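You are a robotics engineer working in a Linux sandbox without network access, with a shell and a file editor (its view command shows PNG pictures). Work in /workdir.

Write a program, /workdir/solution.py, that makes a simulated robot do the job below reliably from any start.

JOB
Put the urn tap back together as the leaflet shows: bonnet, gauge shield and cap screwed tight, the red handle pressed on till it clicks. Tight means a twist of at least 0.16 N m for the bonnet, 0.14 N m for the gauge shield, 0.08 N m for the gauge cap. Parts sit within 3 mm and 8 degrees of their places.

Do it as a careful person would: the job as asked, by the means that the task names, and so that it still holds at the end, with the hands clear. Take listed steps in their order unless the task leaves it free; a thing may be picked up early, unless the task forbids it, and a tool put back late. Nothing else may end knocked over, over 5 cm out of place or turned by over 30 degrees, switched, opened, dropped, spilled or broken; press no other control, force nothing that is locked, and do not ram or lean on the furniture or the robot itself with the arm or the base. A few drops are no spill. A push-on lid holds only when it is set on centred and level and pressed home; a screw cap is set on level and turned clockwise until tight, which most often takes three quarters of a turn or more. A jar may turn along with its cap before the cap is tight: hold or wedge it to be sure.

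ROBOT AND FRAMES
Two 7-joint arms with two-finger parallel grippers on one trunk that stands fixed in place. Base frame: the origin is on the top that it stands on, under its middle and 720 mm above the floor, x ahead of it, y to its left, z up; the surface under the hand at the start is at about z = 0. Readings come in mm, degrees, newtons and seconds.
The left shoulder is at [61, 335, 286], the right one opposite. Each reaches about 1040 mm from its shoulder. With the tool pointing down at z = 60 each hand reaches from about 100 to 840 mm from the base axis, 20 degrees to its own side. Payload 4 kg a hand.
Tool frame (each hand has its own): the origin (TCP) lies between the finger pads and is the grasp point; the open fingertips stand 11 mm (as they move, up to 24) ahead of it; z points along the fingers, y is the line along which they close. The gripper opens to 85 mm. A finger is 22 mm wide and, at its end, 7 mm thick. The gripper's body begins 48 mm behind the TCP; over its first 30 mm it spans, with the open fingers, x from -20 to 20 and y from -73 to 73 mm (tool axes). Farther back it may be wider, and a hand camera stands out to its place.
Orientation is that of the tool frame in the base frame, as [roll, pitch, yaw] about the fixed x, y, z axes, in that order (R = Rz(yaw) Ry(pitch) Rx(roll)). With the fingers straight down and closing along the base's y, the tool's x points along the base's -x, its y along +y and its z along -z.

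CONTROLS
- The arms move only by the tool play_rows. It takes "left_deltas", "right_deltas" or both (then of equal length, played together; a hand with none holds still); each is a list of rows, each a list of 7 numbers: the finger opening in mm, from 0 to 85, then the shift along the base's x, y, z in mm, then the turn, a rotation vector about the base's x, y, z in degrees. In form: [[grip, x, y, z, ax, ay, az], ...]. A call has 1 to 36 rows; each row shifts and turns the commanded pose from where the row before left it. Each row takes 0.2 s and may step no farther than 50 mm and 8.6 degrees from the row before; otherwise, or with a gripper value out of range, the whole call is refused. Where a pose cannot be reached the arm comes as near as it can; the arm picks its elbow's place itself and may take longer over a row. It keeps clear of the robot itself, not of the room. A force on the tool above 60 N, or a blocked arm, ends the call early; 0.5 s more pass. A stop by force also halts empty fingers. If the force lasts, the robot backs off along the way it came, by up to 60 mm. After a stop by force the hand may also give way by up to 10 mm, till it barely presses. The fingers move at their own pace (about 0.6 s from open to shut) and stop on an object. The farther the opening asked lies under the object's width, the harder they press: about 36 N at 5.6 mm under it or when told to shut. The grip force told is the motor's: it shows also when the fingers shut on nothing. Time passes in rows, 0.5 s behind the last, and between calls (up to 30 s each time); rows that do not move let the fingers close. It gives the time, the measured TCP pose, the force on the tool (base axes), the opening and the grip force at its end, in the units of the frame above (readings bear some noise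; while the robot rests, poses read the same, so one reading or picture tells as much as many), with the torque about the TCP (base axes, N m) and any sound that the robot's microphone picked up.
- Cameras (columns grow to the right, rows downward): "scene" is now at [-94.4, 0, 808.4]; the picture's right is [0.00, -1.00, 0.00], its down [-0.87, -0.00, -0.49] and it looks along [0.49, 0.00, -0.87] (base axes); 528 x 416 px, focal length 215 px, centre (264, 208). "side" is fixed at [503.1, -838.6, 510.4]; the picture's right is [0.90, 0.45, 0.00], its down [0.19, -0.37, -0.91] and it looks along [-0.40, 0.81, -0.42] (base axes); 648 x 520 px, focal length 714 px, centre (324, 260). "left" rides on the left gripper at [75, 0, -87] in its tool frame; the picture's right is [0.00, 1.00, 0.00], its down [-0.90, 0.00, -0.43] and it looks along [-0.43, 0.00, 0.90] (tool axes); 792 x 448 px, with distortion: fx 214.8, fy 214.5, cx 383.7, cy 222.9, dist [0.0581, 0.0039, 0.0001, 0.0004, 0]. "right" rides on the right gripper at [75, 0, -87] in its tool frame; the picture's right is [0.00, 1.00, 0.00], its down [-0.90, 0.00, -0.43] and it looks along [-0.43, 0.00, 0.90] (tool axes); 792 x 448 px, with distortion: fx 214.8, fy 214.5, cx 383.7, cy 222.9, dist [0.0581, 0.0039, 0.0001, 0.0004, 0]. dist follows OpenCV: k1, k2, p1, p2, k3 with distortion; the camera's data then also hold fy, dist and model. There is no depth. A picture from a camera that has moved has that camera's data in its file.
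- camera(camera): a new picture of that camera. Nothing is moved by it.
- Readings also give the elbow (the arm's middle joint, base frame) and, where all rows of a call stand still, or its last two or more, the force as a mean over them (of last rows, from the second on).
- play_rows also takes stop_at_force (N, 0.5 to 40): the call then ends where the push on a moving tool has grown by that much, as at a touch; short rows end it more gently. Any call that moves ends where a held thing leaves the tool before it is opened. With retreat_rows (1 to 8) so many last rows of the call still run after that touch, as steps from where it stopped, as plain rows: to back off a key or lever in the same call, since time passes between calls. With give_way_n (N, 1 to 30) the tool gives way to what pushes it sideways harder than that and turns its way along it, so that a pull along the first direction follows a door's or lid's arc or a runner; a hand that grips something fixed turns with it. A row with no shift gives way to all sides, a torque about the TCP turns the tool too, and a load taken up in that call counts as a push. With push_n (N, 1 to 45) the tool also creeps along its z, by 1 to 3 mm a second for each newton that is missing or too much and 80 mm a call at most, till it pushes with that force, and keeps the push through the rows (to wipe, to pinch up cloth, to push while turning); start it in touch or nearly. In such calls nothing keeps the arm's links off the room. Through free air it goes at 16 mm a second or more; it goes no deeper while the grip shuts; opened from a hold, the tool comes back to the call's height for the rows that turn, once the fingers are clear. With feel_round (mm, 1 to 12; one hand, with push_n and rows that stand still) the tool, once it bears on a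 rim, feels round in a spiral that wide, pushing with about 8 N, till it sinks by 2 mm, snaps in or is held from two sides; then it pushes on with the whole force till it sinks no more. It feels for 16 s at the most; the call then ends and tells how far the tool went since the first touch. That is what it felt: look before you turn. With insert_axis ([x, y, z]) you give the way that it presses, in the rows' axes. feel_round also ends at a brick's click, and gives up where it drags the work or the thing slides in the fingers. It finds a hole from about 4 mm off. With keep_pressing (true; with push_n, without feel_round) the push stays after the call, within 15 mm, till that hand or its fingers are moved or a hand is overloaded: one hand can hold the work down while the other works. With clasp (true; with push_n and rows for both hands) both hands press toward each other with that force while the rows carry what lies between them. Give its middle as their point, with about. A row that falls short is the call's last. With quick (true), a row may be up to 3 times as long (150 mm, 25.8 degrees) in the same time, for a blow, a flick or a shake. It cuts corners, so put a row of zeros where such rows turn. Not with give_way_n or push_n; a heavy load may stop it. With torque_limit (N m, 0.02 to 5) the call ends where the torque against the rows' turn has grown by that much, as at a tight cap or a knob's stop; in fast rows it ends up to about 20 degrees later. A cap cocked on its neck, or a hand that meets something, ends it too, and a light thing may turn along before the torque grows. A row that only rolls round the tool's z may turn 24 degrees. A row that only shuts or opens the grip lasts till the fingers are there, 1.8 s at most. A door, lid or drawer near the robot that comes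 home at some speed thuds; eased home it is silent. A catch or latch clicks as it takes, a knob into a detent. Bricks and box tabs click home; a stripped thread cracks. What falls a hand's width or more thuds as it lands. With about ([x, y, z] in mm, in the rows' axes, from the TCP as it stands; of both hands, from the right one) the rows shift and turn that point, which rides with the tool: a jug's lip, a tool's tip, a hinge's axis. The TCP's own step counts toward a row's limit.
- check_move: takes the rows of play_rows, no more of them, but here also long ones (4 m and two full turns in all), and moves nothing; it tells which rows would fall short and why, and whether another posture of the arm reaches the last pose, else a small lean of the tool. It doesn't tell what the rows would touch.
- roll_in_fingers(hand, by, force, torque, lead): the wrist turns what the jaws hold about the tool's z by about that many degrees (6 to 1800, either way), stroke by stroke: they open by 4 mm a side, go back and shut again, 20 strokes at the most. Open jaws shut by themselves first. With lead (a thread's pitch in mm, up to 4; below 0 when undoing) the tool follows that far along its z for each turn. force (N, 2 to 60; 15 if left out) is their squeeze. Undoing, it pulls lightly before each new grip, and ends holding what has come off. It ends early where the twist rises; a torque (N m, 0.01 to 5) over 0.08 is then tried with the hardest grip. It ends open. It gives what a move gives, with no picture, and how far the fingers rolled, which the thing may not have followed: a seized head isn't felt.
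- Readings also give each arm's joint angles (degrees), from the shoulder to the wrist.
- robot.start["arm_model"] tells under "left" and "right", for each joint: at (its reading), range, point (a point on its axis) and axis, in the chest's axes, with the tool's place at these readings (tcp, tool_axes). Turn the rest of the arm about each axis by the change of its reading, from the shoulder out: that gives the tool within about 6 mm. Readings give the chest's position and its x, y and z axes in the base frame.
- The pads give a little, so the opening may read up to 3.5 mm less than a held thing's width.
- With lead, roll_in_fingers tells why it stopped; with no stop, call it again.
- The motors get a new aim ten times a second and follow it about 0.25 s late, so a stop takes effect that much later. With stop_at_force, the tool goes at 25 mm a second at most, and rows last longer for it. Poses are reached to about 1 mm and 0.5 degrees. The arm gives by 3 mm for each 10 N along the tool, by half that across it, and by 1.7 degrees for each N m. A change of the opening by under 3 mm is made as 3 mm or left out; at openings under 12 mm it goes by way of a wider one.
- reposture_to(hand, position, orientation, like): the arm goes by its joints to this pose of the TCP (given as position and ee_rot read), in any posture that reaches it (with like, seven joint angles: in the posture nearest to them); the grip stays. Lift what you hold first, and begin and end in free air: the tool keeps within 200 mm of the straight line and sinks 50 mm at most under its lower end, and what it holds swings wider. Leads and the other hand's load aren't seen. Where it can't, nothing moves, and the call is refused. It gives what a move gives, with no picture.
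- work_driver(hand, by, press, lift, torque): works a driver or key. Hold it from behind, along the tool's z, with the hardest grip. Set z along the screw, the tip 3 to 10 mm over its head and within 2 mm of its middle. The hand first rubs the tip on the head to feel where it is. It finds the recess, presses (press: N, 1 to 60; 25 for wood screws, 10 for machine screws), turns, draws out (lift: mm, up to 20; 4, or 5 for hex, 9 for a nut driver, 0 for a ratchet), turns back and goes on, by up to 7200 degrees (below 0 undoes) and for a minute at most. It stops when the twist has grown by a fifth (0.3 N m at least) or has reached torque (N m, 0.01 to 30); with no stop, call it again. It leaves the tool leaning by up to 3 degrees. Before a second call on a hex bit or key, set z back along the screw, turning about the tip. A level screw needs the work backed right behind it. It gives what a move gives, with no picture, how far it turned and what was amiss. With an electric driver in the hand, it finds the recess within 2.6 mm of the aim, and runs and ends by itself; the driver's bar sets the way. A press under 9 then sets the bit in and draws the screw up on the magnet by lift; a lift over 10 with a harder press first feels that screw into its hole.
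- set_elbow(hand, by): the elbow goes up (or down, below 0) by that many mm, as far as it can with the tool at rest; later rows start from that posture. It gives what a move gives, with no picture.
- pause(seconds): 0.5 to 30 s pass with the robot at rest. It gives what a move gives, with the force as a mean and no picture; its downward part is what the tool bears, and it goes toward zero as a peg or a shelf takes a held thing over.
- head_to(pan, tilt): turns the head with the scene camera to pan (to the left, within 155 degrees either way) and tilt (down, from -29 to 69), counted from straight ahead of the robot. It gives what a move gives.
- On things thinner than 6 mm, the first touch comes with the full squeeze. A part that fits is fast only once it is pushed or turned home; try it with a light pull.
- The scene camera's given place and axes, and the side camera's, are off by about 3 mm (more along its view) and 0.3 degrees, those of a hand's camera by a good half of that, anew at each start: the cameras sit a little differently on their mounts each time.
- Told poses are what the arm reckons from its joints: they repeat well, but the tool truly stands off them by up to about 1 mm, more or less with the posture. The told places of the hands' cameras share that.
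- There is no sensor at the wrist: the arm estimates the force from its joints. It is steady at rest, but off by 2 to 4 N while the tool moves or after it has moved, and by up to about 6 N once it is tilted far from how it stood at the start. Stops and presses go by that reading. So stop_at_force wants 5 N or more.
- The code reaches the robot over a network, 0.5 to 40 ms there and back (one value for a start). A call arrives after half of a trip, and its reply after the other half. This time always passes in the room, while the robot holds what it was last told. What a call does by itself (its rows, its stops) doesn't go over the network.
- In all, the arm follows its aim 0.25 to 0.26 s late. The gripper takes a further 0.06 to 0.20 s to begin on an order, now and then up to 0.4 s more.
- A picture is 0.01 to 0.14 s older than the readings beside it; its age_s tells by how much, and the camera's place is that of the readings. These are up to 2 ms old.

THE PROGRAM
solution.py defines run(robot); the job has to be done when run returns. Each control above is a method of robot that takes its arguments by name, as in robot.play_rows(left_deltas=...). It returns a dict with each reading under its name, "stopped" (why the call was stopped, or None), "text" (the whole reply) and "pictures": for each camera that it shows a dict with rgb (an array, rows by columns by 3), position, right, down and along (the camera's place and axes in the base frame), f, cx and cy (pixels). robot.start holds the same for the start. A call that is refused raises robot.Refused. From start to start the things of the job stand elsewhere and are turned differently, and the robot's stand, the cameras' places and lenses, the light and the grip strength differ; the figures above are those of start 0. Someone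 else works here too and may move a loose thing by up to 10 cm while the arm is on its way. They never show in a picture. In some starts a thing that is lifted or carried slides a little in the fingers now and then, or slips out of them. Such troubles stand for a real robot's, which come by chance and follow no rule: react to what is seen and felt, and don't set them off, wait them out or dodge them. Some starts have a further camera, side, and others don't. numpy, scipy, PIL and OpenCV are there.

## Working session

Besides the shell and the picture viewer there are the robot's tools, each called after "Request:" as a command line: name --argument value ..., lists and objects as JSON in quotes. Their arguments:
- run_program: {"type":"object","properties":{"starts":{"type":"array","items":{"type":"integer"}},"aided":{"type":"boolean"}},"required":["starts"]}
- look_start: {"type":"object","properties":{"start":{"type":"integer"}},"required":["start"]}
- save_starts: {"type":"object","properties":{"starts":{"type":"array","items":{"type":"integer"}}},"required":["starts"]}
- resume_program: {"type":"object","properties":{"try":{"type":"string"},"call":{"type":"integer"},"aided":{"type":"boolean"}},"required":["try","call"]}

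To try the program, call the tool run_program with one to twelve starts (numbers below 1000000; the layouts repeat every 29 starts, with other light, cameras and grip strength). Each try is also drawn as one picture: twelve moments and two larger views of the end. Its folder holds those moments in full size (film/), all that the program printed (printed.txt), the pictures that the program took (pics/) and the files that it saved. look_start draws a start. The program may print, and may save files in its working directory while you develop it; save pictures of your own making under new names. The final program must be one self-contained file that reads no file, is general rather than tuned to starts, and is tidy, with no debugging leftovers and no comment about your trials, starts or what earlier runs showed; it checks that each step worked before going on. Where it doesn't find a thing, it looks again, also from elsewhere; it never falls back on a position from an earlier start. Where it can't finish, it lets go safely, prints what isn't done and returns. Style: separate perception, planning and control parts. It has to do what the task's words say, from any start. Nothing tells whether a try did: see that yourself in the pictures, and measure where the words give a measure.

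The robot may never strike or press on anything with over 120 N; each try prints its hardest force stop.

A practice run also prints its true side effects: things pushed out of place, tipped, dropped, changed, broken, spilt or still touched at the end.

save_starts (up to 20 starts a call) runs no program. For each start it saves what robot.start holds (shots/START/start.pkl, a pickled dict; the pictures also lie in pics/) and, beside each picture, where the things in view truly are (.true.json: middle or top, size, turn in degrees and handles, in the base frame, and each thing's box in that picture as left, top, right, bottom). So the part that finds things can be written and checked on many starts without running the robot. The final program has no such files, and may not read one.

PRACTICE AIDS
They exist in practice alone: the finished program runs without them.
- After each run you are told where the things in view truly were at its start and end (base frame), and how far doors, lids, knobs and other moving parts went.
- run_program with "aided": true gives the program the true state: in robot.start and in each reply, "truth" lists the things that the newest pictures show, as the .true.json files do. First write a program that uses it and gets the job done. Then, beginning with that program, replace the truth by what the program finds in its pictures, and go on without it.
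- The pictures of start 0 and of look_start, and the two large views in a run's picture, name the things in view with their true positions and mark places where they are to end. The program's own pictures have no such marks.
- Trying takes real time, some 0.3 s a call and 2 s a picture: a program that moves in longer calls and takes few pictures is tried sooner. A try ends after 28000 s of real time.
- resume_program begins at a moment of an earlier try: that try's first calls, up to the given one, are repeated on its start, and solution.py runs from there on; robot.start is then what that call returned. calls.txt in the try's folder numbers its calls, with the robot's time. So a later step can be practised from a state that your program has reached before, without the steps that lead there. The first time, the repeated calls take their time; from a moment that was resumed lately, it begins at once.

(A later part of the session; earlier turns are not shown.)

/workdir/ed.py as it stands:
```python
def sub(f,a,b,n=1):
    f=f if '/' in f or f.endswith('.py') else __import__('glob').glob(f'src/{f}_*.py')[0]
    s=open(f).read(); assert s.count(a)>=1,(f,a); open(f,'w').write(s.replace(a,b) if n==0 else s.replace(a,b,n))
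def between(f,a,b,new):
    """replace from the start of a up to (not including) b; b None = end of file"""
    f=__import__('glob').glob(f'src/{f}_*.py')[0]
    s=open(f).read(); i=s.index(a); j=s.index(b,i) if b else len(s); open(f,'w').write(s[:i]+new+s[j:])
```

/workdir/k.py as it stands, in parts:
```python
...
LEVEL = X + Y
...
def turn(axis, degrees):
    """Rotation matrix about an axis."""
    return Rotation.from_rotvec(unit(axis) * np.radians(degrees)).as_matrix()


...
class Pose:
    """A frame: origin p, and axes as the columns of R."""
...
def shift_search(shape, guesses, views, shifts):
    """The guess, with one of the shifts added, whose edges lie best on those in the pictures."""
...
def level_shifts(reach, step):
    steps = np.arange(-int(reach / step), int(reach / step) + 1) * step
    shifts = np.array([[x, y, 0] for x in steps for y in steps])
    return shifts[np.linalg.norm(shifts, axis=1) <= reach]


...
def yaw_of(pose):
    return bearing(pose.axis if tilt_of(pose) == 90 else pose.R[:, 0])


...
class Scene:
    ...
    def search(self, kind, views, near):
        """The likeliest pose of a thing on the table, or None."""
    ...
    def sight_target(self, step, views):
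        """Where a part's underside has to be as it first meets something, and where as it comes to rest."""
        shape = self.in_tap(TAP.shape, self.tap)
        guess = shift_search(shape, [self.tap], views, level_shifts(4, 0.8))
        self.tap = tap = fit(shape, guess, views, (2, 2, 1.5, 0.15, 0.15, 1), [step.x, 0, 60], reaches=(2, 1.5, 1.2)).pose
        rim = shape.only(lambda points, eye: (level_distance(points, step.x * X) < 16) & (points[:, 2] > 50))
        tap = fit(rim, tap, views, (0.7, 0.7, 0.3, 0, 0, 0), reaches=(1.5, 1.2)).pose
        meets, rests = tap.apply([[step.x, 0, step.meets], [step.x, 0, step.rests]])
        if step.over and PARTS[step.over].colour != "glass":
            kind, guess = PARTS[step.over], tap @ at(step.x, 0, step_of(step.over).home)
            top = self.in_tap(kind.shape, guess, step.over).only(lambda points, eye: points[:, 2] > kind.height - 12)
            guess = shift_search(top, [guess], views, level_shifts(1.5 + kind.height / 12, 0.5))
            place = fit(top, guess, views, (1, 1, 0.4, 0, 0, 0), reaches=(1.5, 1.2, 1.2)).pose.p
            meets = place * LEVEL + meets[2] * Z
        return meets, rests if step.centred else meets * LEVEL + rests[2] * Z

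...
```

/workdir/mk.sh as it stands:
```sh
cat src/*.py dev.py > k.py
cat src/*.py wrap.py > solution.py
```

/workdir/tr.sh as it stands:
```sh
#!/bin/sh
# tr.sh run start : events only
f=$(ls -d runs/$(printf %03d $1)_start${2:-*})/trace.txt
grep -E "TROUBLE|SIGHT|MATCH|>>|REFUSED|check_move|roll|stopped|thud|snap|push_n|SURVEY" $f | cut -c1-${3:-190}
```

```bash
cd /workdir; sh tr.sh 38 6 200; grep -n "cap" -A3 runs/038_start6/trace.txt | grep -n "slipped" -B10 | head; grep -B25 "slipped" runs/038_start6/trace.txt | cut -c1-230 | tail -32
```

```text
  6 1091.2 >> survey 
 41 1137.0 E0 SURVEY 7.6s tap (array([229.2,  59.9,  -0. ]), np.float64(-90.7)) block [268.9 194.7   0. ]
 41 1137.0 >> inspect 
 48 1158.7 MATCH score 0.79 col 0.79 off [ 0.7 -0.5  4.6] | [229.1  -8.5  90.9] tilt 1 yaw -91 TRUE [229.0, -9.0, 92.0] tilt 8 (n48)
 48 1158.7 E1 SIGHT_FITTED 0.2s seal False | [229.1  -8.5  90.9] tilt 1 yaw -91 TRUE [229.0, -9.0, 92.0] tilt 8 (n48)
 59 1183.5 MATCH score 0.49 col 0.58 off [-0.  -0.4  3.8] | [228.5  -8.4  90.1] tilt 1 yaw -91 TRUE [229.0, -9.0, 92.0] tilt 8 (n59)
 59 1183.5 E2 SIGHT_FITTED 0.2s seal False | [228.5  -8.4  90.1] tilt 1 yaw -91 TRUE [229.0, -9.0, 92.0] tilt 8 (n59)
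 59 1183.5 >> assemble =================== seal
 59 1183.5 >> take_back 
 75 1216.7 >> lower 
 76 1216.7 E3 SIGHT_LOAD 0.1s seal slid False 0.46 0.59 held [ 0.  -0.  29.9] ax [  0.7   0.  -57.3] | [190.4 -72.1 122.3] tilt 0 yaw -91 TRUE [191.0, -72.0, 124.0] tilt 7 (n76)
 78 1218.7 E4 SIGHT_LOAD 0.1s seal slid True 0.42 0.66 held [ 0.1 -0.1 28. ] ax [ -1.5   0.  -57.3] | [228.   -7.8 123.4] tilt 2 yaw -91 TRUE [229.0, -8.0, 123.0] tilt 7 (n78)
 78 1218.7 !! TROUBLE in lower it has slid in the fingers
 78 1218.7 !! TROUBLE in assemble it has slid in the fingers
 78 1218.7 >> recover 
 79 1219.6 >> set_down 
 80 1219.6 E5 SIGHT_LOAD 0.1s seal slid False 0.57 0.58 held [ 0.1 -0.1 28. ] ax [ -1.5   0.  -57.3] | [228.   -7.9 123.5] tilt 2 yaw -91 TRUE [229.0, -8.0, 123.0] tilt 7 (n80)
 85 1227.1 E6 SIGHT_LOAD 0.1s seal slid False 0.49 0.47 held [ 0.1 -0.1 28. ] ax [ -1.5   0.  -57.3] | [139.1 129.7  38.7] tilt 0 yaw -61 TRUE [140.0, 130.0, 38.0] tilt 5 (n85)
 87 1230.2 r play (7, array([  0. ,   0. , -20.3])) {'stop_at_force': 6.0} -> [139.7 130.9  28.7] F [2.2 1.  2.8] w 12.5 16.0 q [57, 50, -38, 99, 41, 47, -26] stopped in row 7 (right hand): the force 
 89 1233.0 >> assemble =================== seal
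 94 1238.5 >> take right cost 0.5 lean 0
 95 1238.5 E7 SIGHT 0.1s seal [139.2 131.3   4.2] tilt 0 yaw -60 TRUE [140.0, 131.0, 4.0] tilt 0 (n95)
 97 1240.8 E8 SIGHT 0.2s seal [139.1 131.3   4.4] tilt 0 yaw -60 TRUE [140.0, 131.0, 4.0] tilt 0 (n97)
106 1254.2 >> lower 
107 1254.2 E9 SIGHT_LOAD 0.1s seal slid False 0.40 0.54 held [ 0.4 -0.  28.8] ax [ -0.   -0.  -57.3] | [190.1 -72.9 122.4] tilt 0 yaw -91 TRUE [191.0, -74.0, 122.0] tilt 2 (n107)
109 1256.2 E10 SIGHT_LOAD 0.1s seal slid False 0.48 0.48 held [ 0.4 -0.  28.8] ax [ -0.   -0.  -57.3] | [228.6  -8.4 122.1] tilt 0 yaw -91 TRUE [229.0, -9.0, 122.0] tilt 2 (n109)
109 1256.2 E11 SIGHT_TARGET 0.2s meets [228.8  -8.1  90.3] rests [228.8  -8.1  86.6] tap [229.6  59.8   0.3]
140 1280.5 E12 SIGHT_LOAD 0.1s seal slid False 0.70 0.70 held [ 0.4 -0.  28.8] ax [ -0.   -0.  -57.3] | [229.1  -8.2  91. ] tilt 0 yaw -91 TRUE [230.0, -9.0, 91.0] tilt 2 (n140)
142 1282.5 >> inspect 
149 1288.1 E13 SIGHT_FITTED 0.0s seal True | [228.8  -8.1  70.3] tilt 0 yaw -91 TRUE [229.0, -8.0, 70.0] tilt 0 (n149)
149 1288.1 >> assemble =================== tube
156 1309.3 >> take left cost 0.5 lean 0
157 1309.3 E14 SIGHT 0.0s tube [ 318.8 -137.7   49.8] tilt 0 yaw -0 TRUE [319.0, -138.0, 50.0] tilt 0 (n157)
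159 1311.6 E15 SIGHT 0.1s tube [ 318.8 -137.7   49.9] tilt 0 yaw -0 TRUE [319.0, -138.0, 50.0] tilt 0 (n159)
168 1326.0 >> lower 
169 1326.0 E16 SIGHT_LOAD 0.3s tube slid False 0.69 0.70 held [ -0.1  -0.  100.8] ax [  0.    0.  -57.3] | [191.9  57.1 169. ] tilt 0 yaw -0 TRUE [192.0, 57.0, 169.0] tilt 0 (n169)
171 1328.3 E17 SIGHT_LOAD 0.3s tube slid False 0.63 0.44 held [ -0.1  -0.  100.8] ax [  0.    0.  -57.3] | [229.   -8.3 169.2] tilt 0 yaw -0 TRUE [229.0, -9.0, 169.0] tilt 0 (n171)
171 1328.3 E18 SIGHT_TARGET 0.3s meets [229.1  -8.1  89.1] rests [229.1  -8.1  73.4] tap [229.9  60.3  -0.9]
182 1338.6 E19 SIGHT_LOAD 0.3s tube slid False 0.64 0.54 held [ -0.1  -0.  100.8] ax [  0.    0.  -57.3] | [229.7  -8.1 123.7] tilt 0 yaw -0 TRUE [230.0, -9.0, 124.0] tilt 0 (n182)
184 1341.6 >> inspect 
190 1345.6 MATCH score 0.55 col 0.60 off [-0.4 -0.3 -0.5] | [229.   -7.6 122.6] tilt 0 yaw -91 TRUE [230.0, -9.0, 124.0] tilt 0 (n190)
190 1345.6 E20 SIGHT_FITTED 0.2s tube True | [229.1  -7.6 123.1] tilt 0 yaw -91 TRUE [230.0, -9.0, 124.0] tilt 0 (n190)
190 1345.6 >> assemble =================== shield
195 1357.8 >> take left cost 3.8 lean 50
196 1357.8 E21 SIGHT 0.1s shield [252.9 318.9  13.8] tilt 93 yaw 51 TRUE [255.0, 321.0, 14.0] tilt 93 (n196)
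198 1359.7 E22 SIGHT 0.2s shield [253.  318.7  13.9] tilt 93 yaw 51 TRUE [255.0, 321.0, 14.0] tilt 93 (n198)
203 1367.3 >> set_down 
204 1367.3 E23 SIGHT_LOAD 0.6s shield slid False 0.69 0.79 held [-51.9  -0.   77.2] ax [ 38.9  -0.  -42. ] | [274.7 345.1  47.8] tilt 93 yaw 51 TRUE [276.0, 347.0, 48.0] tilt 92 (n204)
209 1376.2 E24 SIGHT_LOAD 0.6s shield slid False 0.81 0.77 held [-51.9  -0.   77.2] ax [ 38.9  -0.  -42. ] | [410.  309.7  83.6] tilt 0 yaw 21 TRUE [410.0, 310.0, 86.0] tilt 0 (n209)
217 1387.4 >> take left cost 0.5 lean 0
218 1387.4 E25 SIGHT 0.1s shield [409.7 310.4  47. ] tilt 0 yaw 21 TRUE [410.0, 310.0, 48.0] tilt 0 (n218)
220 1389.5 E26 SIGHT 0.1s shield [409.5 310.5  47.3] tilt 0 yaw 21 TRUE [410.0, 310.0, 48.0] tilt 0 (n220)
229 1404.3 >> lower 
230 1404.3 E27 SIGHT_LOAD 0.6s shield slid False 0.61 0.61 held [  0.1  -0.  100.7] ax [ -0.2   0.  -57.3] | [192.1  58.1 249.2] tilt 0 yaw -24 TRUE [193.0, 57.0, 250.0] tilt 0 (n230)
232 1406.9 E28 SIGHT_LOAD 0.6s shield slid False 0.60 0.61 held [  0.1  -0.  100.7] ax [ -0.2   0.  -57.3] | [229.3  -8.  249.3] tilt 0 yaw -25 TRUE [230.0, -9.0, 250.0] tilt 0 (n232)
232 1406.9 E29 SIGHT_TARGET 0.3s meets [228.7  -8.4 163. ] rests [228.7  -8.4  86. ] tap [229.5  60.4  -2. ]
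257 1433.4 l play (3, array([ 0.,  0., -8.])) {'stop_at_force': 6.0} -> [229.1  -8.2 188.3] F [-0.6 -0.3 -0.8] w 23.6 33.1 q [30, 24, -46, 108, 21, 56, -24] stopped in row 3 (left hand): the force on 
258 1440.0 l play (3, array([0., 0., 0.])) {'push_n': 10, 'feel_round': 3} -> [229.2  -8.1 188. ] F [-0.2 -2.3 -0.1] w 23.6 32.6 q [29, 24, -46, 109, 20, 55, -23] stopped in row 3 (left hand): it sank
259 1441.2 l play (2, array([ 0. ,  0. , -3.4])) {'stop_at_force': 6.0} -> [229.2  -8.1 188. ] F [-0.1 -2.  -0.1] w 23.6 32.9 q [29, 24, -46, 109, 20, 55, -23] stopped in row 2 (left hand): the force 
260 1447.7 l play (3, array([0., 0., 0.])) {'push_n': 10, 'feel_round': 3} -> [229.   -7.8 187.9] F [-0.7 -1.6 -0.9] w 23.2 32.7 q [29, 23, -46, 110, 20, 54, -23] stopped in row 3 (left hand): it sank
261 1447.7 E30 SIGHT_LOAD 0.6s shield slid False 0.66 0.62 held [  0.1  -0.  100.7] ax [ -0.2   0.  -57.3] | [229.6  -9.2 135.2] tilt 2 yaw -25 TRUE [229.0, -9.0, 136.0] tilt 0 (n261)
262 1471.6 l roll  {'by': 400, 'force': 30, 'torque': 0.3, 'lead': 2} -> [229.1  -8.8 186.1] F [ 0.5 -0.5 -1.2] w 35.7 0.1 q [13, 49, -89, 110, 52, 75, 164]   400.0
263 1513.7 l roll  {'by': 400, 'force': 30, 'torque': 0.3, 'lead': 2} -> [229.   -8.  184.7] F [ 1.5 -0.9  0.4] w 35.7 0.0 q [27, 24, -49, 110, 23, 53, 55]   400.0
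264 1543.1 l roll  {'by': 400, 'force': 30, 'torque': 0.3, 'lead': 2} -> [229.7  -8.1 184.2] F [ 0.4 -1.  -3.2] w 35.7 0.0 q [20, 29, -61, 110, 32, 57, 95] the twist at the wrist rose to the torque as
265 1556.2 l roll  {'by': 400, 'force': 30, 'torque': 0.3, 'lead': 2} -> [230.5  -9.4 184.5] F [-0.5 -1.7 -1.2] w 35.7 0.1 q [18, 34, -68, 110, 38, 61, 117] the twist at the wrist rose to the torque a
266 1567.5 l roll  {'by': 400, 'force': 30, 'torque': 0.3, 'lead': 2} -> [230.4  -9.4 184.2] F [ 0.4 -0.1 -1.3] w 35.7 0.0 q [18, 34, -68, 110, 38, 61, 118] the twist at the wrist rose to the torque a
267 1568.9 >> inspect 
273 1574.1 MATCH score 0.83 col 0.99 off [ 0.8 -0.7  1.6] | [229.8  -8.4 129.6] tilt 0 yaw -91 TRUE [229.0, -9.0, 130.0] tilt 0 (n273)
273 1574.1 E31 SIGHT_FITTED 0.3s shield True | [228.9  -7.5 128. ] tilt 0 yaw -91 TRUE [229.0, -9.0, 130.0] tilt 0 (n273)
273 1574.1 >> assemble =================== cap
277 1583.9 >> take left cost 0.7 lean 0
278 1583.9 E32 SIGHT 0.3s cap [ 213.  -194.7    6.9] tilt 0 yaw -0 TRUE [213.0, -195.0, 8.0] tilt 0 (n278)
280 1586.2 E33 SIGHT 0.3s cap [ 212.9 -194.6    7.6] tilt 0 yaw -0 TRUE [213.0, -195.0, 8.0] tilt 0 (n280)
287 1596.0 l play (11, array([  4.4,   3.9, 150. ]))  -> [ 212.8 -194.3  123.5] F [-1.  -1.8 -0.7] w 0.0 26.4 q [59, 45, -26, 80, 21, 60, -14] stopped in row 4 (left hand): the held thing left the too
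287 1596.0 !! TROUBLE in assemble it has slipped out of the fingers
287 1596.0 >> recover 
288 1597.1 >> inspect 
295 1604.8 MATCH score 0.24 col 0.00 off [3.5 3.1 3.7] | [232.4  -4.4 181.2] tilt 0 yaw -91 TRUE [191.0, -172.0, 16.0] tilt 90 (n295)
295 1604.8 E34 SIGHT_FITTED 0.2s cap False | none
300 1610.8 MATCH score 0.23 col 0.00 off [-0.5  4.  11.6] | [228.5  -3.6 189.1] tilt 1 yaw -91 TRUE [191.0, -172.0, 16.0] tilt 90 (n300)
300 1610.8 E35 SIGHT_FITTED 0.2s cap False | none
300 1610.8 >> assemble =================== cap
300 1610.8 >> survey 
336 1659.3 E36 SURVEY 3.3s tap (array([229.5,  60.4,  -2. ]), np.float64(-90.5)) block [268.7 194.9   0.3]
340 1673.1 >> take right cost 4.1 lean 50
341 1673.1 E37 SIGHT 0.3s cap [ 189.9 -169.7   15.8] tilt 90 yaw -40 TRUE [191.0, -172.0, 16.0] tilt 90 (n341)
344 1676.1 >> take right cost 4.6 lean 40
345 1676.1 E38 SIGHT 0.3s cap [ 190.8 -170.4   15.7] tilt 90 yaw -40 TRUE [191.0, -172.0, 16.0] tilt 90 (n345)
347 1678.2 E39 SIGHT 0.3s cap [ 191.5 -171.1   16.3] tilt 90 yaw -39 TRUE [191.0, -172.0, 16.0] tilt 90 (n347)
352 1686.4 >> set_down 
353 1686.4 E40 SIGHT_LOAD 0.2s cap slid True 0.61 0.87 held [-7.6 -0.1 21.3] ax [ 45.3   0.  -35.1] | [ 216.1 -192.    54.2] tilt 92 yaw -40 TRUE [214.0, -192.0, 54.0] tilt 90 (n353)
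357 1693.4 E41 SIGHT_LOAD 0.1s cap slid True 0.70 0.94 held [-11.7  -0.   24.2] ax [ 47.    0.1 -32.8] | [ 230.2 -140.4   42.1] tilt 3 yaw -159 TRUE [229.0, -140.0, 43.0] tilt 2 (n357)
370 1725.3 >> take left cost 0.4 lean 0
371 1725.3 E42 SIGHT 0.3s cap [ 226.  -138.6    7.4] tilt 0 yaw -160 TRUE [226.0, -139.0, 8.0] tilt 0 (n371)
373 1727.0 >> take left cost 0.4 lean 0
374 1727.0 E43 SIGHT 0.3s cap [ 226.  -138.6    7.4] tilt 0 yaw -160 TRUE [226.0, -139.0, 8.0] tilt 0 (n374)
376 1729.6 E44 SIGHT 0.3s cap [ 226.  -138.6    7.4] tilt 0 yaw -160 TRUE [226.0, -139.0, 8.0] tilt 0 (n376)
385 1743.2 >> lower 
386 1743.2 E45 SIGHT_LOAD 0.2s cap slid False 0.84 0.85 held [-0.2 -0.  26.2] ax [ -0.1  -0.  -57.3] | [191.9  57.8 211.5] tilt 0 yaw -145 TRUE [192.0, 57.0, 212.0] tilt 0 (n386)
388 1745.3 E46 SIGHT_LOAD 0.1s cap slid False 0.84 0.85 held [-0.2 -0.  26.2] ax [ -0.1  -0.  -57.3] | [228.9  -8.  210.9] tilt 0 yaw -145 TRUE [229.0, -8.0, 211.0] tilt 0 (n388)
388 1745.3 E47 SIGHT_TARGET 0.4s meets [229.4  -7.8 175.6] rests [229.4  -7.8 174.6] tap [229.7  60.9  -2.4]
404 1759.0 l play (6, array([ 0. ,  0. , -5.4])) {'stop_at_force': 6.0} -> [229.1  -8.5 202.8] F [ 1.  -1.4 -0.7] w 31.2 32.5 q [35, 21, -37, 107, 15, 57, -18] stopped in row 5 (left hand): the force 
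405 1765.2 l play (3, array([0., 0., 0.])) {'push_n': 10, 'feel_round': 3} -> [228.7  -8.  202.5] F [ 2.9 -0.9 -0.9] w 31.2 32.6 q [35, 20, -37, 108, 15, 56, -18] stopped in row 3 (left hand): it sank
406 1766.6 l play (4, array([ 0. ,  0. , -3.7])) {'stop_at_force': 6.0} -> [228.7  -8.1 202.5] F [ 2.7 -0.3 -1. ] w 31.2 32.8 q [35, 20, -37, 108, 15, 56, -18] stopped in row 4 (left hand): the force 
407 1773.9 l play (3, array([0., 0., 0.])) {'push_n': 10, 'feel_round': 3} -> [229.   -7.9 202.2] F [ 1.9 -0.8 -1.3] w 30.8 32.8 q [35, 19, -37, 109, 14, 55, -17] stopped in row 3 (left hand): it sank
408 1773.9 E48 SIGHT_LOAD 0.2s cap slid False 0.88 0.88 held [-0.2 -0.  26.2] ax [ -0.1  -0.  -57.3] | [229.2  -8.2 183.5] tilt 2 yaw -145 TRUE [229.0, -9.0, 184.0] tilt 0 (n408)
409 1797.8 l roll  {'by': 400, 'force': 30, 'torque': 0.2, 'lead': 2} -> [229.3  -8.2 201.3] F [ 1.2 -1.1 -1.6] w 47.1 0.1 q [12, 46, -87, 108, 49, 74, 168]   400.0
410 1842.8 l roll  {'by': 400, 'force': 30, 'torque': 0.2, 'lead': 2} -> [229.6  -7.7 199.7] F [ 1.  -2.  -1.2] w 47.1 0.1 q [24, 24, -53, 108, 23, 57, 55]   400.0
411 1872.6 l roll  {'by': 400, 'force': 30, 'torque': 0.2, 'lead': 2} -> [229.6  -8.  198.5] F [ 1.1 -0.9 -1.4] w 47.5 0.1 q [20, 27, -60, 109, 28, 58, 86] the twist at the wrist rose to the torque as
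412 1884.5 l roll  {'by': 400, 'force': 30, 'torque': 0.2, 'lead': 2} -> [229.8  -8.2 198.5] F [-0.6 -2.5 -0.6] w 47.5 0.0 q [20, 28, -60, 108, 28, 59, 86] the twist at the wrist rose to the torque as
413 1885.6 >> inspect 
420 1890.8 MATCH score 0.90 col 0.58 off [ 0.6 -1.3  1.9] | [229.7  -8.5 179. ] tilt 1 yaw -91 TRUE [229.0, -9.0, 180.0] tilt 0 (n420)
420 1890.8 E49 SIGHT_FITTED 0.2s cap True | [229.   -7.1 177.1] tilt 0 yaw -91 TRUE [229.0, -9.0, 180.0] tilt 0 (n420)
267 1568.9 l play (4, array([ 0. ,  0. , 30.3]))  -> [229.8  -9.4 214.8] F [ 1.  -1.  -1.5] w 35.7 0.1 q [15, 32, -72, 106, 35, 65, 121]   
267 1568.9 >> inspect 
269 1570.2 l play (2, array([-1.5,  1.9,  0. ]))  -> [228.8  -7.7 214.3] F [ 0.7 -0.5 -0.9] w 35.7 0.0 q [17, 31, -69, 106, 32, 66, 114]   
270 1572.1 l play (7, array([ 0. ,  0. , 85.7]))  -> [228.8  -7.8 300.9] F [-1.  -1.  -0.7] w 35.7 0.0 q [12, 26, -74, 95, 25, 79, 120]   
271 1572.1 PIC 39 left
272 1574.1 l play (7, array([ 64.6, -38.1,   0. ]))  -> [293.2 -45.6 300.4] F [-0.1 -0.6 -1.4] w 35.7 0.1 q [18, 34, -68, 83, 31, 84, 124]   
273 1574.1 PIC 40 left
273 1574.1 MATCH score 0.83 col 0.99 off [ 0.8 -0.7  1.6] | [229.8  -8.4 129.6] tilt 0 yaw -91 TRUE [229.0, -9.0, 130.0] tilt 0 (n273)
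273 1574.1 E31 SIGHT_FITTED 0.3s shield True | [228.9  -7.5 128. ] tilt 0 yaw -91 TRUE [229.0, -9.0, 130.0] tilt 0 (n273)
273 1574.1 >> assemble =================== cap
274 1576.0 l play (1, array([0., 0., 0.]))  -> [293.  -45.5 300.5] F [-0.4 -0.6 -1.6] w 45.6 0.1 q [18, 34, -69, 83, 31, 84, 124]   
276 1580.1 l play (18, array([-100.2,  -77. ,    0. ]))  -> [ 193.5 -122.5  300. ] F [ 0.3  0.5 -1.8] w 45.6 0.1 q [54, 26, -32, 78, 14, 80, -10]   
277 1583.9 l play (16, array([   0. ,    0. , -213.5]))  -> [ 193.1 -123.    86.3] F [ 0.5 -1.2 -1.1] w 45.6 0.0 q [56, 40, -27, 98, 23, 47, -18]   
277 1583.9 >> take left cost 0.7 lean 0
278 1583.9 PIC 41 left
278 1583.9 E32 SIGHT 0.3s cap [ 213.  -194.7    6.9] tilt 0 yaw -0 TRUE [213.0, -195.0, 8.0] tilt 0 (n278)
279 1586.2 l play (7, array([ 19.7, -72.1, -15.7]))  -> [ 212.7 -194.3   71.1] F [ 0.8 -2.1  0.1] w 45.6 0.2 q [60, 49, -25, 82, 23, 54, -16]   
280 1586.2 PIC 42 left
280 1586.2 E33 SIGHT 0.3s cap [ 212.9 -194.6    7.6] tilt 0 yaw -0 TRUE [213.0, -195.0, 8.0] tilt 0 (n280)
281 1587.3 l play (1, array([-0.1,  0.1,  0.7]))  -> [ 212.7 -194.3   71.2] F [ 0.8 -2.1  0.2] w 45.6 0.0 q [60, 49, -25, 82, 23, 54, -16]   
282 1590.8 l play (15, array([  0.,   0., -45.])) {'stop_at_force': 6.0} -> [ 212.7 -194.3   26.6] F [-1.4 -0.3  0.4] w 45.6 0.1 q [60, 53, -23, 84, 25, 48, -17]   
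283 1592.5 l play (1, array([0., 0., 0.]))  -> [ 212.7 -194.1   26.4] F [-1.2 -1.2  1. ] w 31.2 32.3 q [60, 53, -23, 84, 25, 48, -17]   
284 1593.2 l play (1, array([0., 0., 4.]))  -> [ 212.6 -194.7   30.9] F [ 1.  -0.5 -1.3] w 31.2 33.3 q [60, 52, -24, 84, 25, 49, -17]   
285 1594.5 l play (4, array([ 0.,  0., 45.]))  -> [ 212.6 -194.5   76.1] F [ 1.2  0.1 -2.2] w 31.2 32.8 q [60, 48, -25, 82, 23, 54, -16]   
287 1596.0 l play (11, array([  4.4,   3.9, 150. ]))  -> [ 212.8 -194.3  123.5] F [-1.  -1.8 -0.7] w 0.0 26.4 q [59, 45, -26, 80, 21, 60, -14] stopped in row 4 (left hand): the held thing left the tool; the commanded pose is now t
287 1596.0 !! TROUBLE in assemble it has slipped out of the fingers
```

View /workdir/runs/038_start6/film.png

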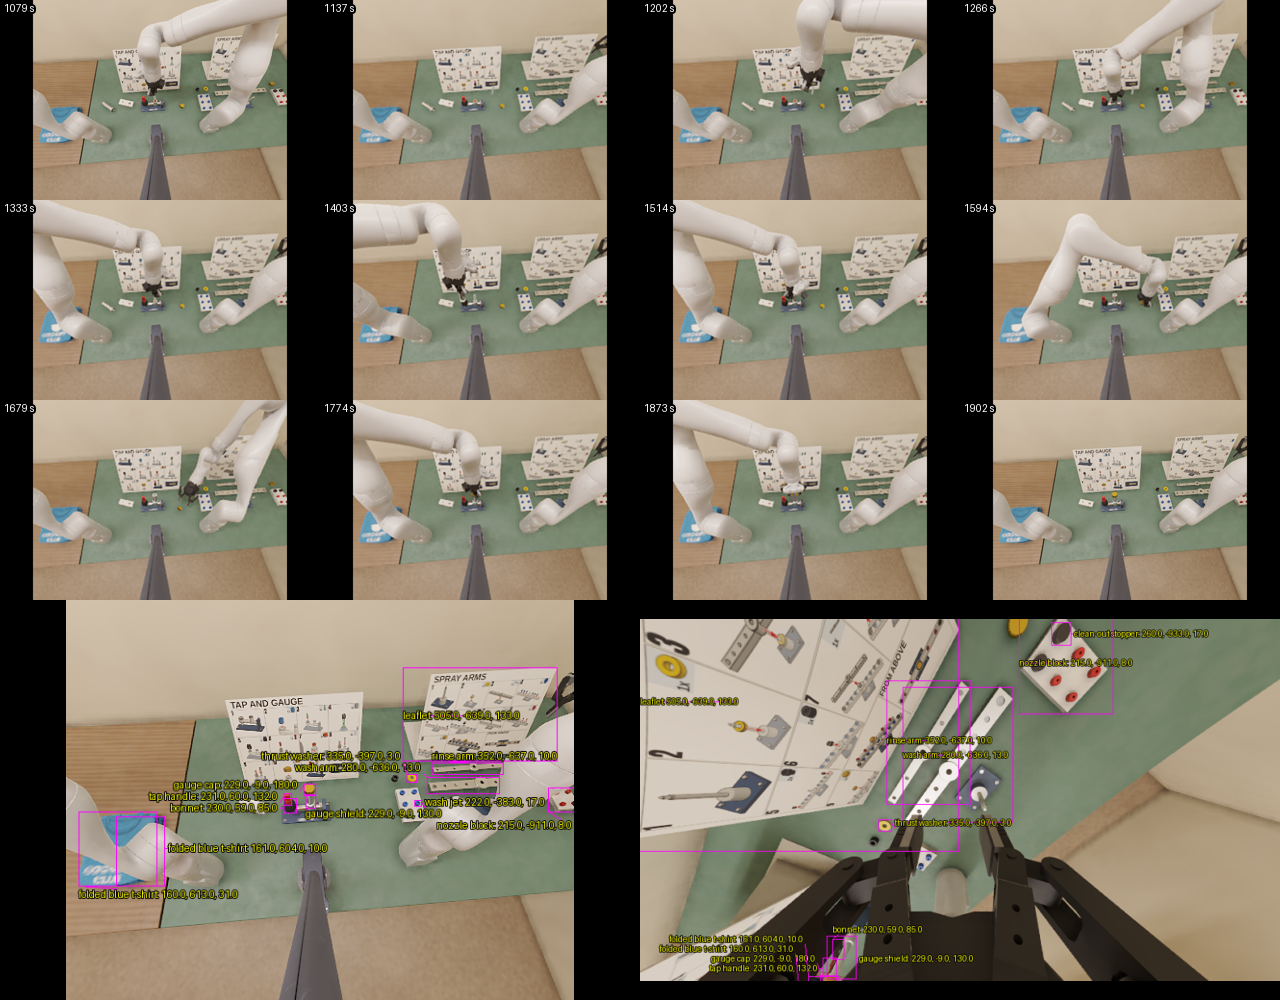

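```bash
cd /workdir && python - <<'E'
import re,glob
for f in sorted(glob.glob('runs/03[3-8]_start*/trace.txt')):
    out=[];cur=None;L=open(f).read().split('\n')
    for i,l in enumerate(L):
        if '====' in l: cur=l.split()[-1]
        m=re.search(r'SIGHT_TARGET.*rests \[(.*?)\] tap \[(.*?)\]',l)
        if m:
            r=float(m[1].split()[2]); z=float(m[2].split()[2])
            nx=next((x for x in L[i:] if 'SIGHT_LOAD' in x),'')
            mm=re.search(r'\| \[(.*?)\].*TRUE \[(.*?)\]',nx)
            H=dict(cup=11,stem=26.25,spring=8,bonnet=20.75,handle=24.7,seal=4,tube=50,shield=48,cap=7.5)
            if mm and cur: out.append('%s %.1f(%+.1f,%+.1f)'%(cur[:3],z,float(mm[1].split()[2])-H[cur]-r,float(mm[2].split(',')[2])-float(mm[1].split()[2])))
    print(f[5:16],' '.join(out))
E
```

```text
033_start0/ cup 0.9(+0.3,-0.5) ste 0.2(+0.2,+0.2) spr 0.7(-0.1,-0.6) bon 0.5(+0.3,+0.0) han 0.1(+0.6,+0.6) sea 0.7(+0.0,-1.1)
033_start2/ cup 0.4(+0.1,-1.1) ste -0.1(+0.0,-0.3) spr 0.3(-0.5,+0.2)
033_start3/ cup 0.4(+0.2,+0.0) ste -0.2(+0.2,-1.3) spr 0.2(-4.6,+4.5) spr 0.4(-0.2,-0.3) bon -0.1(+0.8,+0.1) han -0.5(+0.3,+0.5) han -0.2(+0.0,+0.5) sea 0.2(+0.3,+1.1)
033_start7/ cup 0.4(-0.5,+0.7) ste 0.5(+13.5,-1.3) ste 0.5(+0.3,-1.1) spr 0.3(+0.5,+0.2) bon 0.0(+1.0,-0.3) han 0.1(-0.1,+0.3) sea -0.5(-0.2,+1.4)
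034_start0/ cup 1.3(+0.3,-1.0) ste 0.2(+13.2,+0.3) ste 0.2(+0.0,+0.5) spr 0.6(-0.3,-0.3) bon 0.7(+0.2,+0.0) han 0.1(-0.4,+0.6) sea 0.4(+0.3,+0.0) tub 0.1(+0.5,+0.1) shi 0.1(-1.2,+1.0) cap -0.8(+0.9,-0.7)
034_start1/ cup 0.2(-0.4,-0.2) ste 0.5(-0.3,+0.5) spr 0.4(+0.3,-0.7) bon 0.1(+0.5,+0.2) han -0.5(-0.0,+0.8) sea 0.1(+0.3,-0.7) tub -0.0(-0.6,+0.3) shi -0.3(+114.5,+0.7) shi -0.6(+114.3,+1.2) shi -0.9(+114.0,+0.8) shi -0.5(-0.0,+0.3) cap -1.2(+0.5,+0.1)
034_start2/ cup 0.4(+0.1,+0.1) ste 0.1(-0.2,-0.3) spr 0.4(-0.8,+0.4) bon 0.0(+0.5,+0.2) han -0.3(-0.8,+1.4) sea 0.1(+0.6,+0.1) tub -0.1(+4.8,-0.1) tub 0.0(+0.3,-0.6) shi -0.7(-0.4,+1.0) cap -1.6(+0.3,+0.8)
034_start24 cup -0.2(+0.4,+0.3) ste -0.1(+0.2,-0.4) spr -0.1(-0.8,-1.1) bon -0.1(+0.5,+0.2)
034_start25 cup 0.3(-0.1,+0.4) ste 0.4(+0.4,-1.1) spr 0.5(+0.4,+0.2) bon 0.0(+0.3,+0.4) han -0.3(-0.6,+0.2) sea 0.2(+0.8,-0.4) tub -0.4(+0.1,+0.1) shi -0.7(-0.5,+1.1) cap -0.2(-1.1,+0.7)
034_start6/ cup 0.4(+64.3,-0.2) ste 0.1(+0.0,-0.5) spr 0.2(-1.1,+1.0) bon -0.2(+0.2,+0.8) han -0.1(-0.4,-0.2) sea -0.2(+1.5,+0.4) tub -0.0(+43.2,-0.7) tub 0.3(+20.3,+0.0) tub 0.2(+18.7,+0.9) tub 0.5(+43.9,+0.2) tub 0.4(+18.0,+0.1) tub -0.9(+19.3,+0.2) tub -0.2(+16.9,+1.8) tub -1.3(+18.1,+1.8) tub -1.7(+18.4,+1.8) tub -0.7(+16.7,+2.5) tub -0.4(+16.3,+2.6) tub -0.2(+16.1,+2.6) tub -0.3(+17.8,+1.0) tub -1.3(+18.4,+1.4) tub -0.6(+17.6,+1.5) tub -1.4(+17.9,+1.9) tub -0.5(+16.5,+1.4) tub 0.2(+15.7,+1.6) tub -1.1(+17.4,+1.2) tub -1.9(+18.1,+1.4) tub -0.8(+17.1,+1.3) tub -0.6(+16.2,+1.9) tub -1.3(+15.2,+3.5) tub -1.8(+18.4,+1.0) tub -1.5(+17.7,+1.3) tub -0.4(+16.6,+0.4) tub -1.6(+17.9,+1.3) tub -2.1(+18.0,+0.6) tub -1.6(+17.4,+0.8)
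037_start6/ shi -0.3(-1.1,+1.3)
038_start6/ sea 0.3(+0.4,+0.0) tub -0.9(+0.3,+0.3) shi -2.0(+1.2,+0.8) cap -2.4(+1.4,+0.5)
```

```bash
cd /workdir && python - <<'E'
from ed import *
sub('g','''        guess = shift_search(shape, [self.tap], views, level_shifts(4, 0.8))
''','''        guess = shift_search(shape, [Pose(self.tap.p * LEVEL, turn(Z, yaw_of(self.tap)))], views, level_shifts(4, 0.8))
''')
E
sh mk.sh && python -c "import solution"
```

```text
(no output)
```

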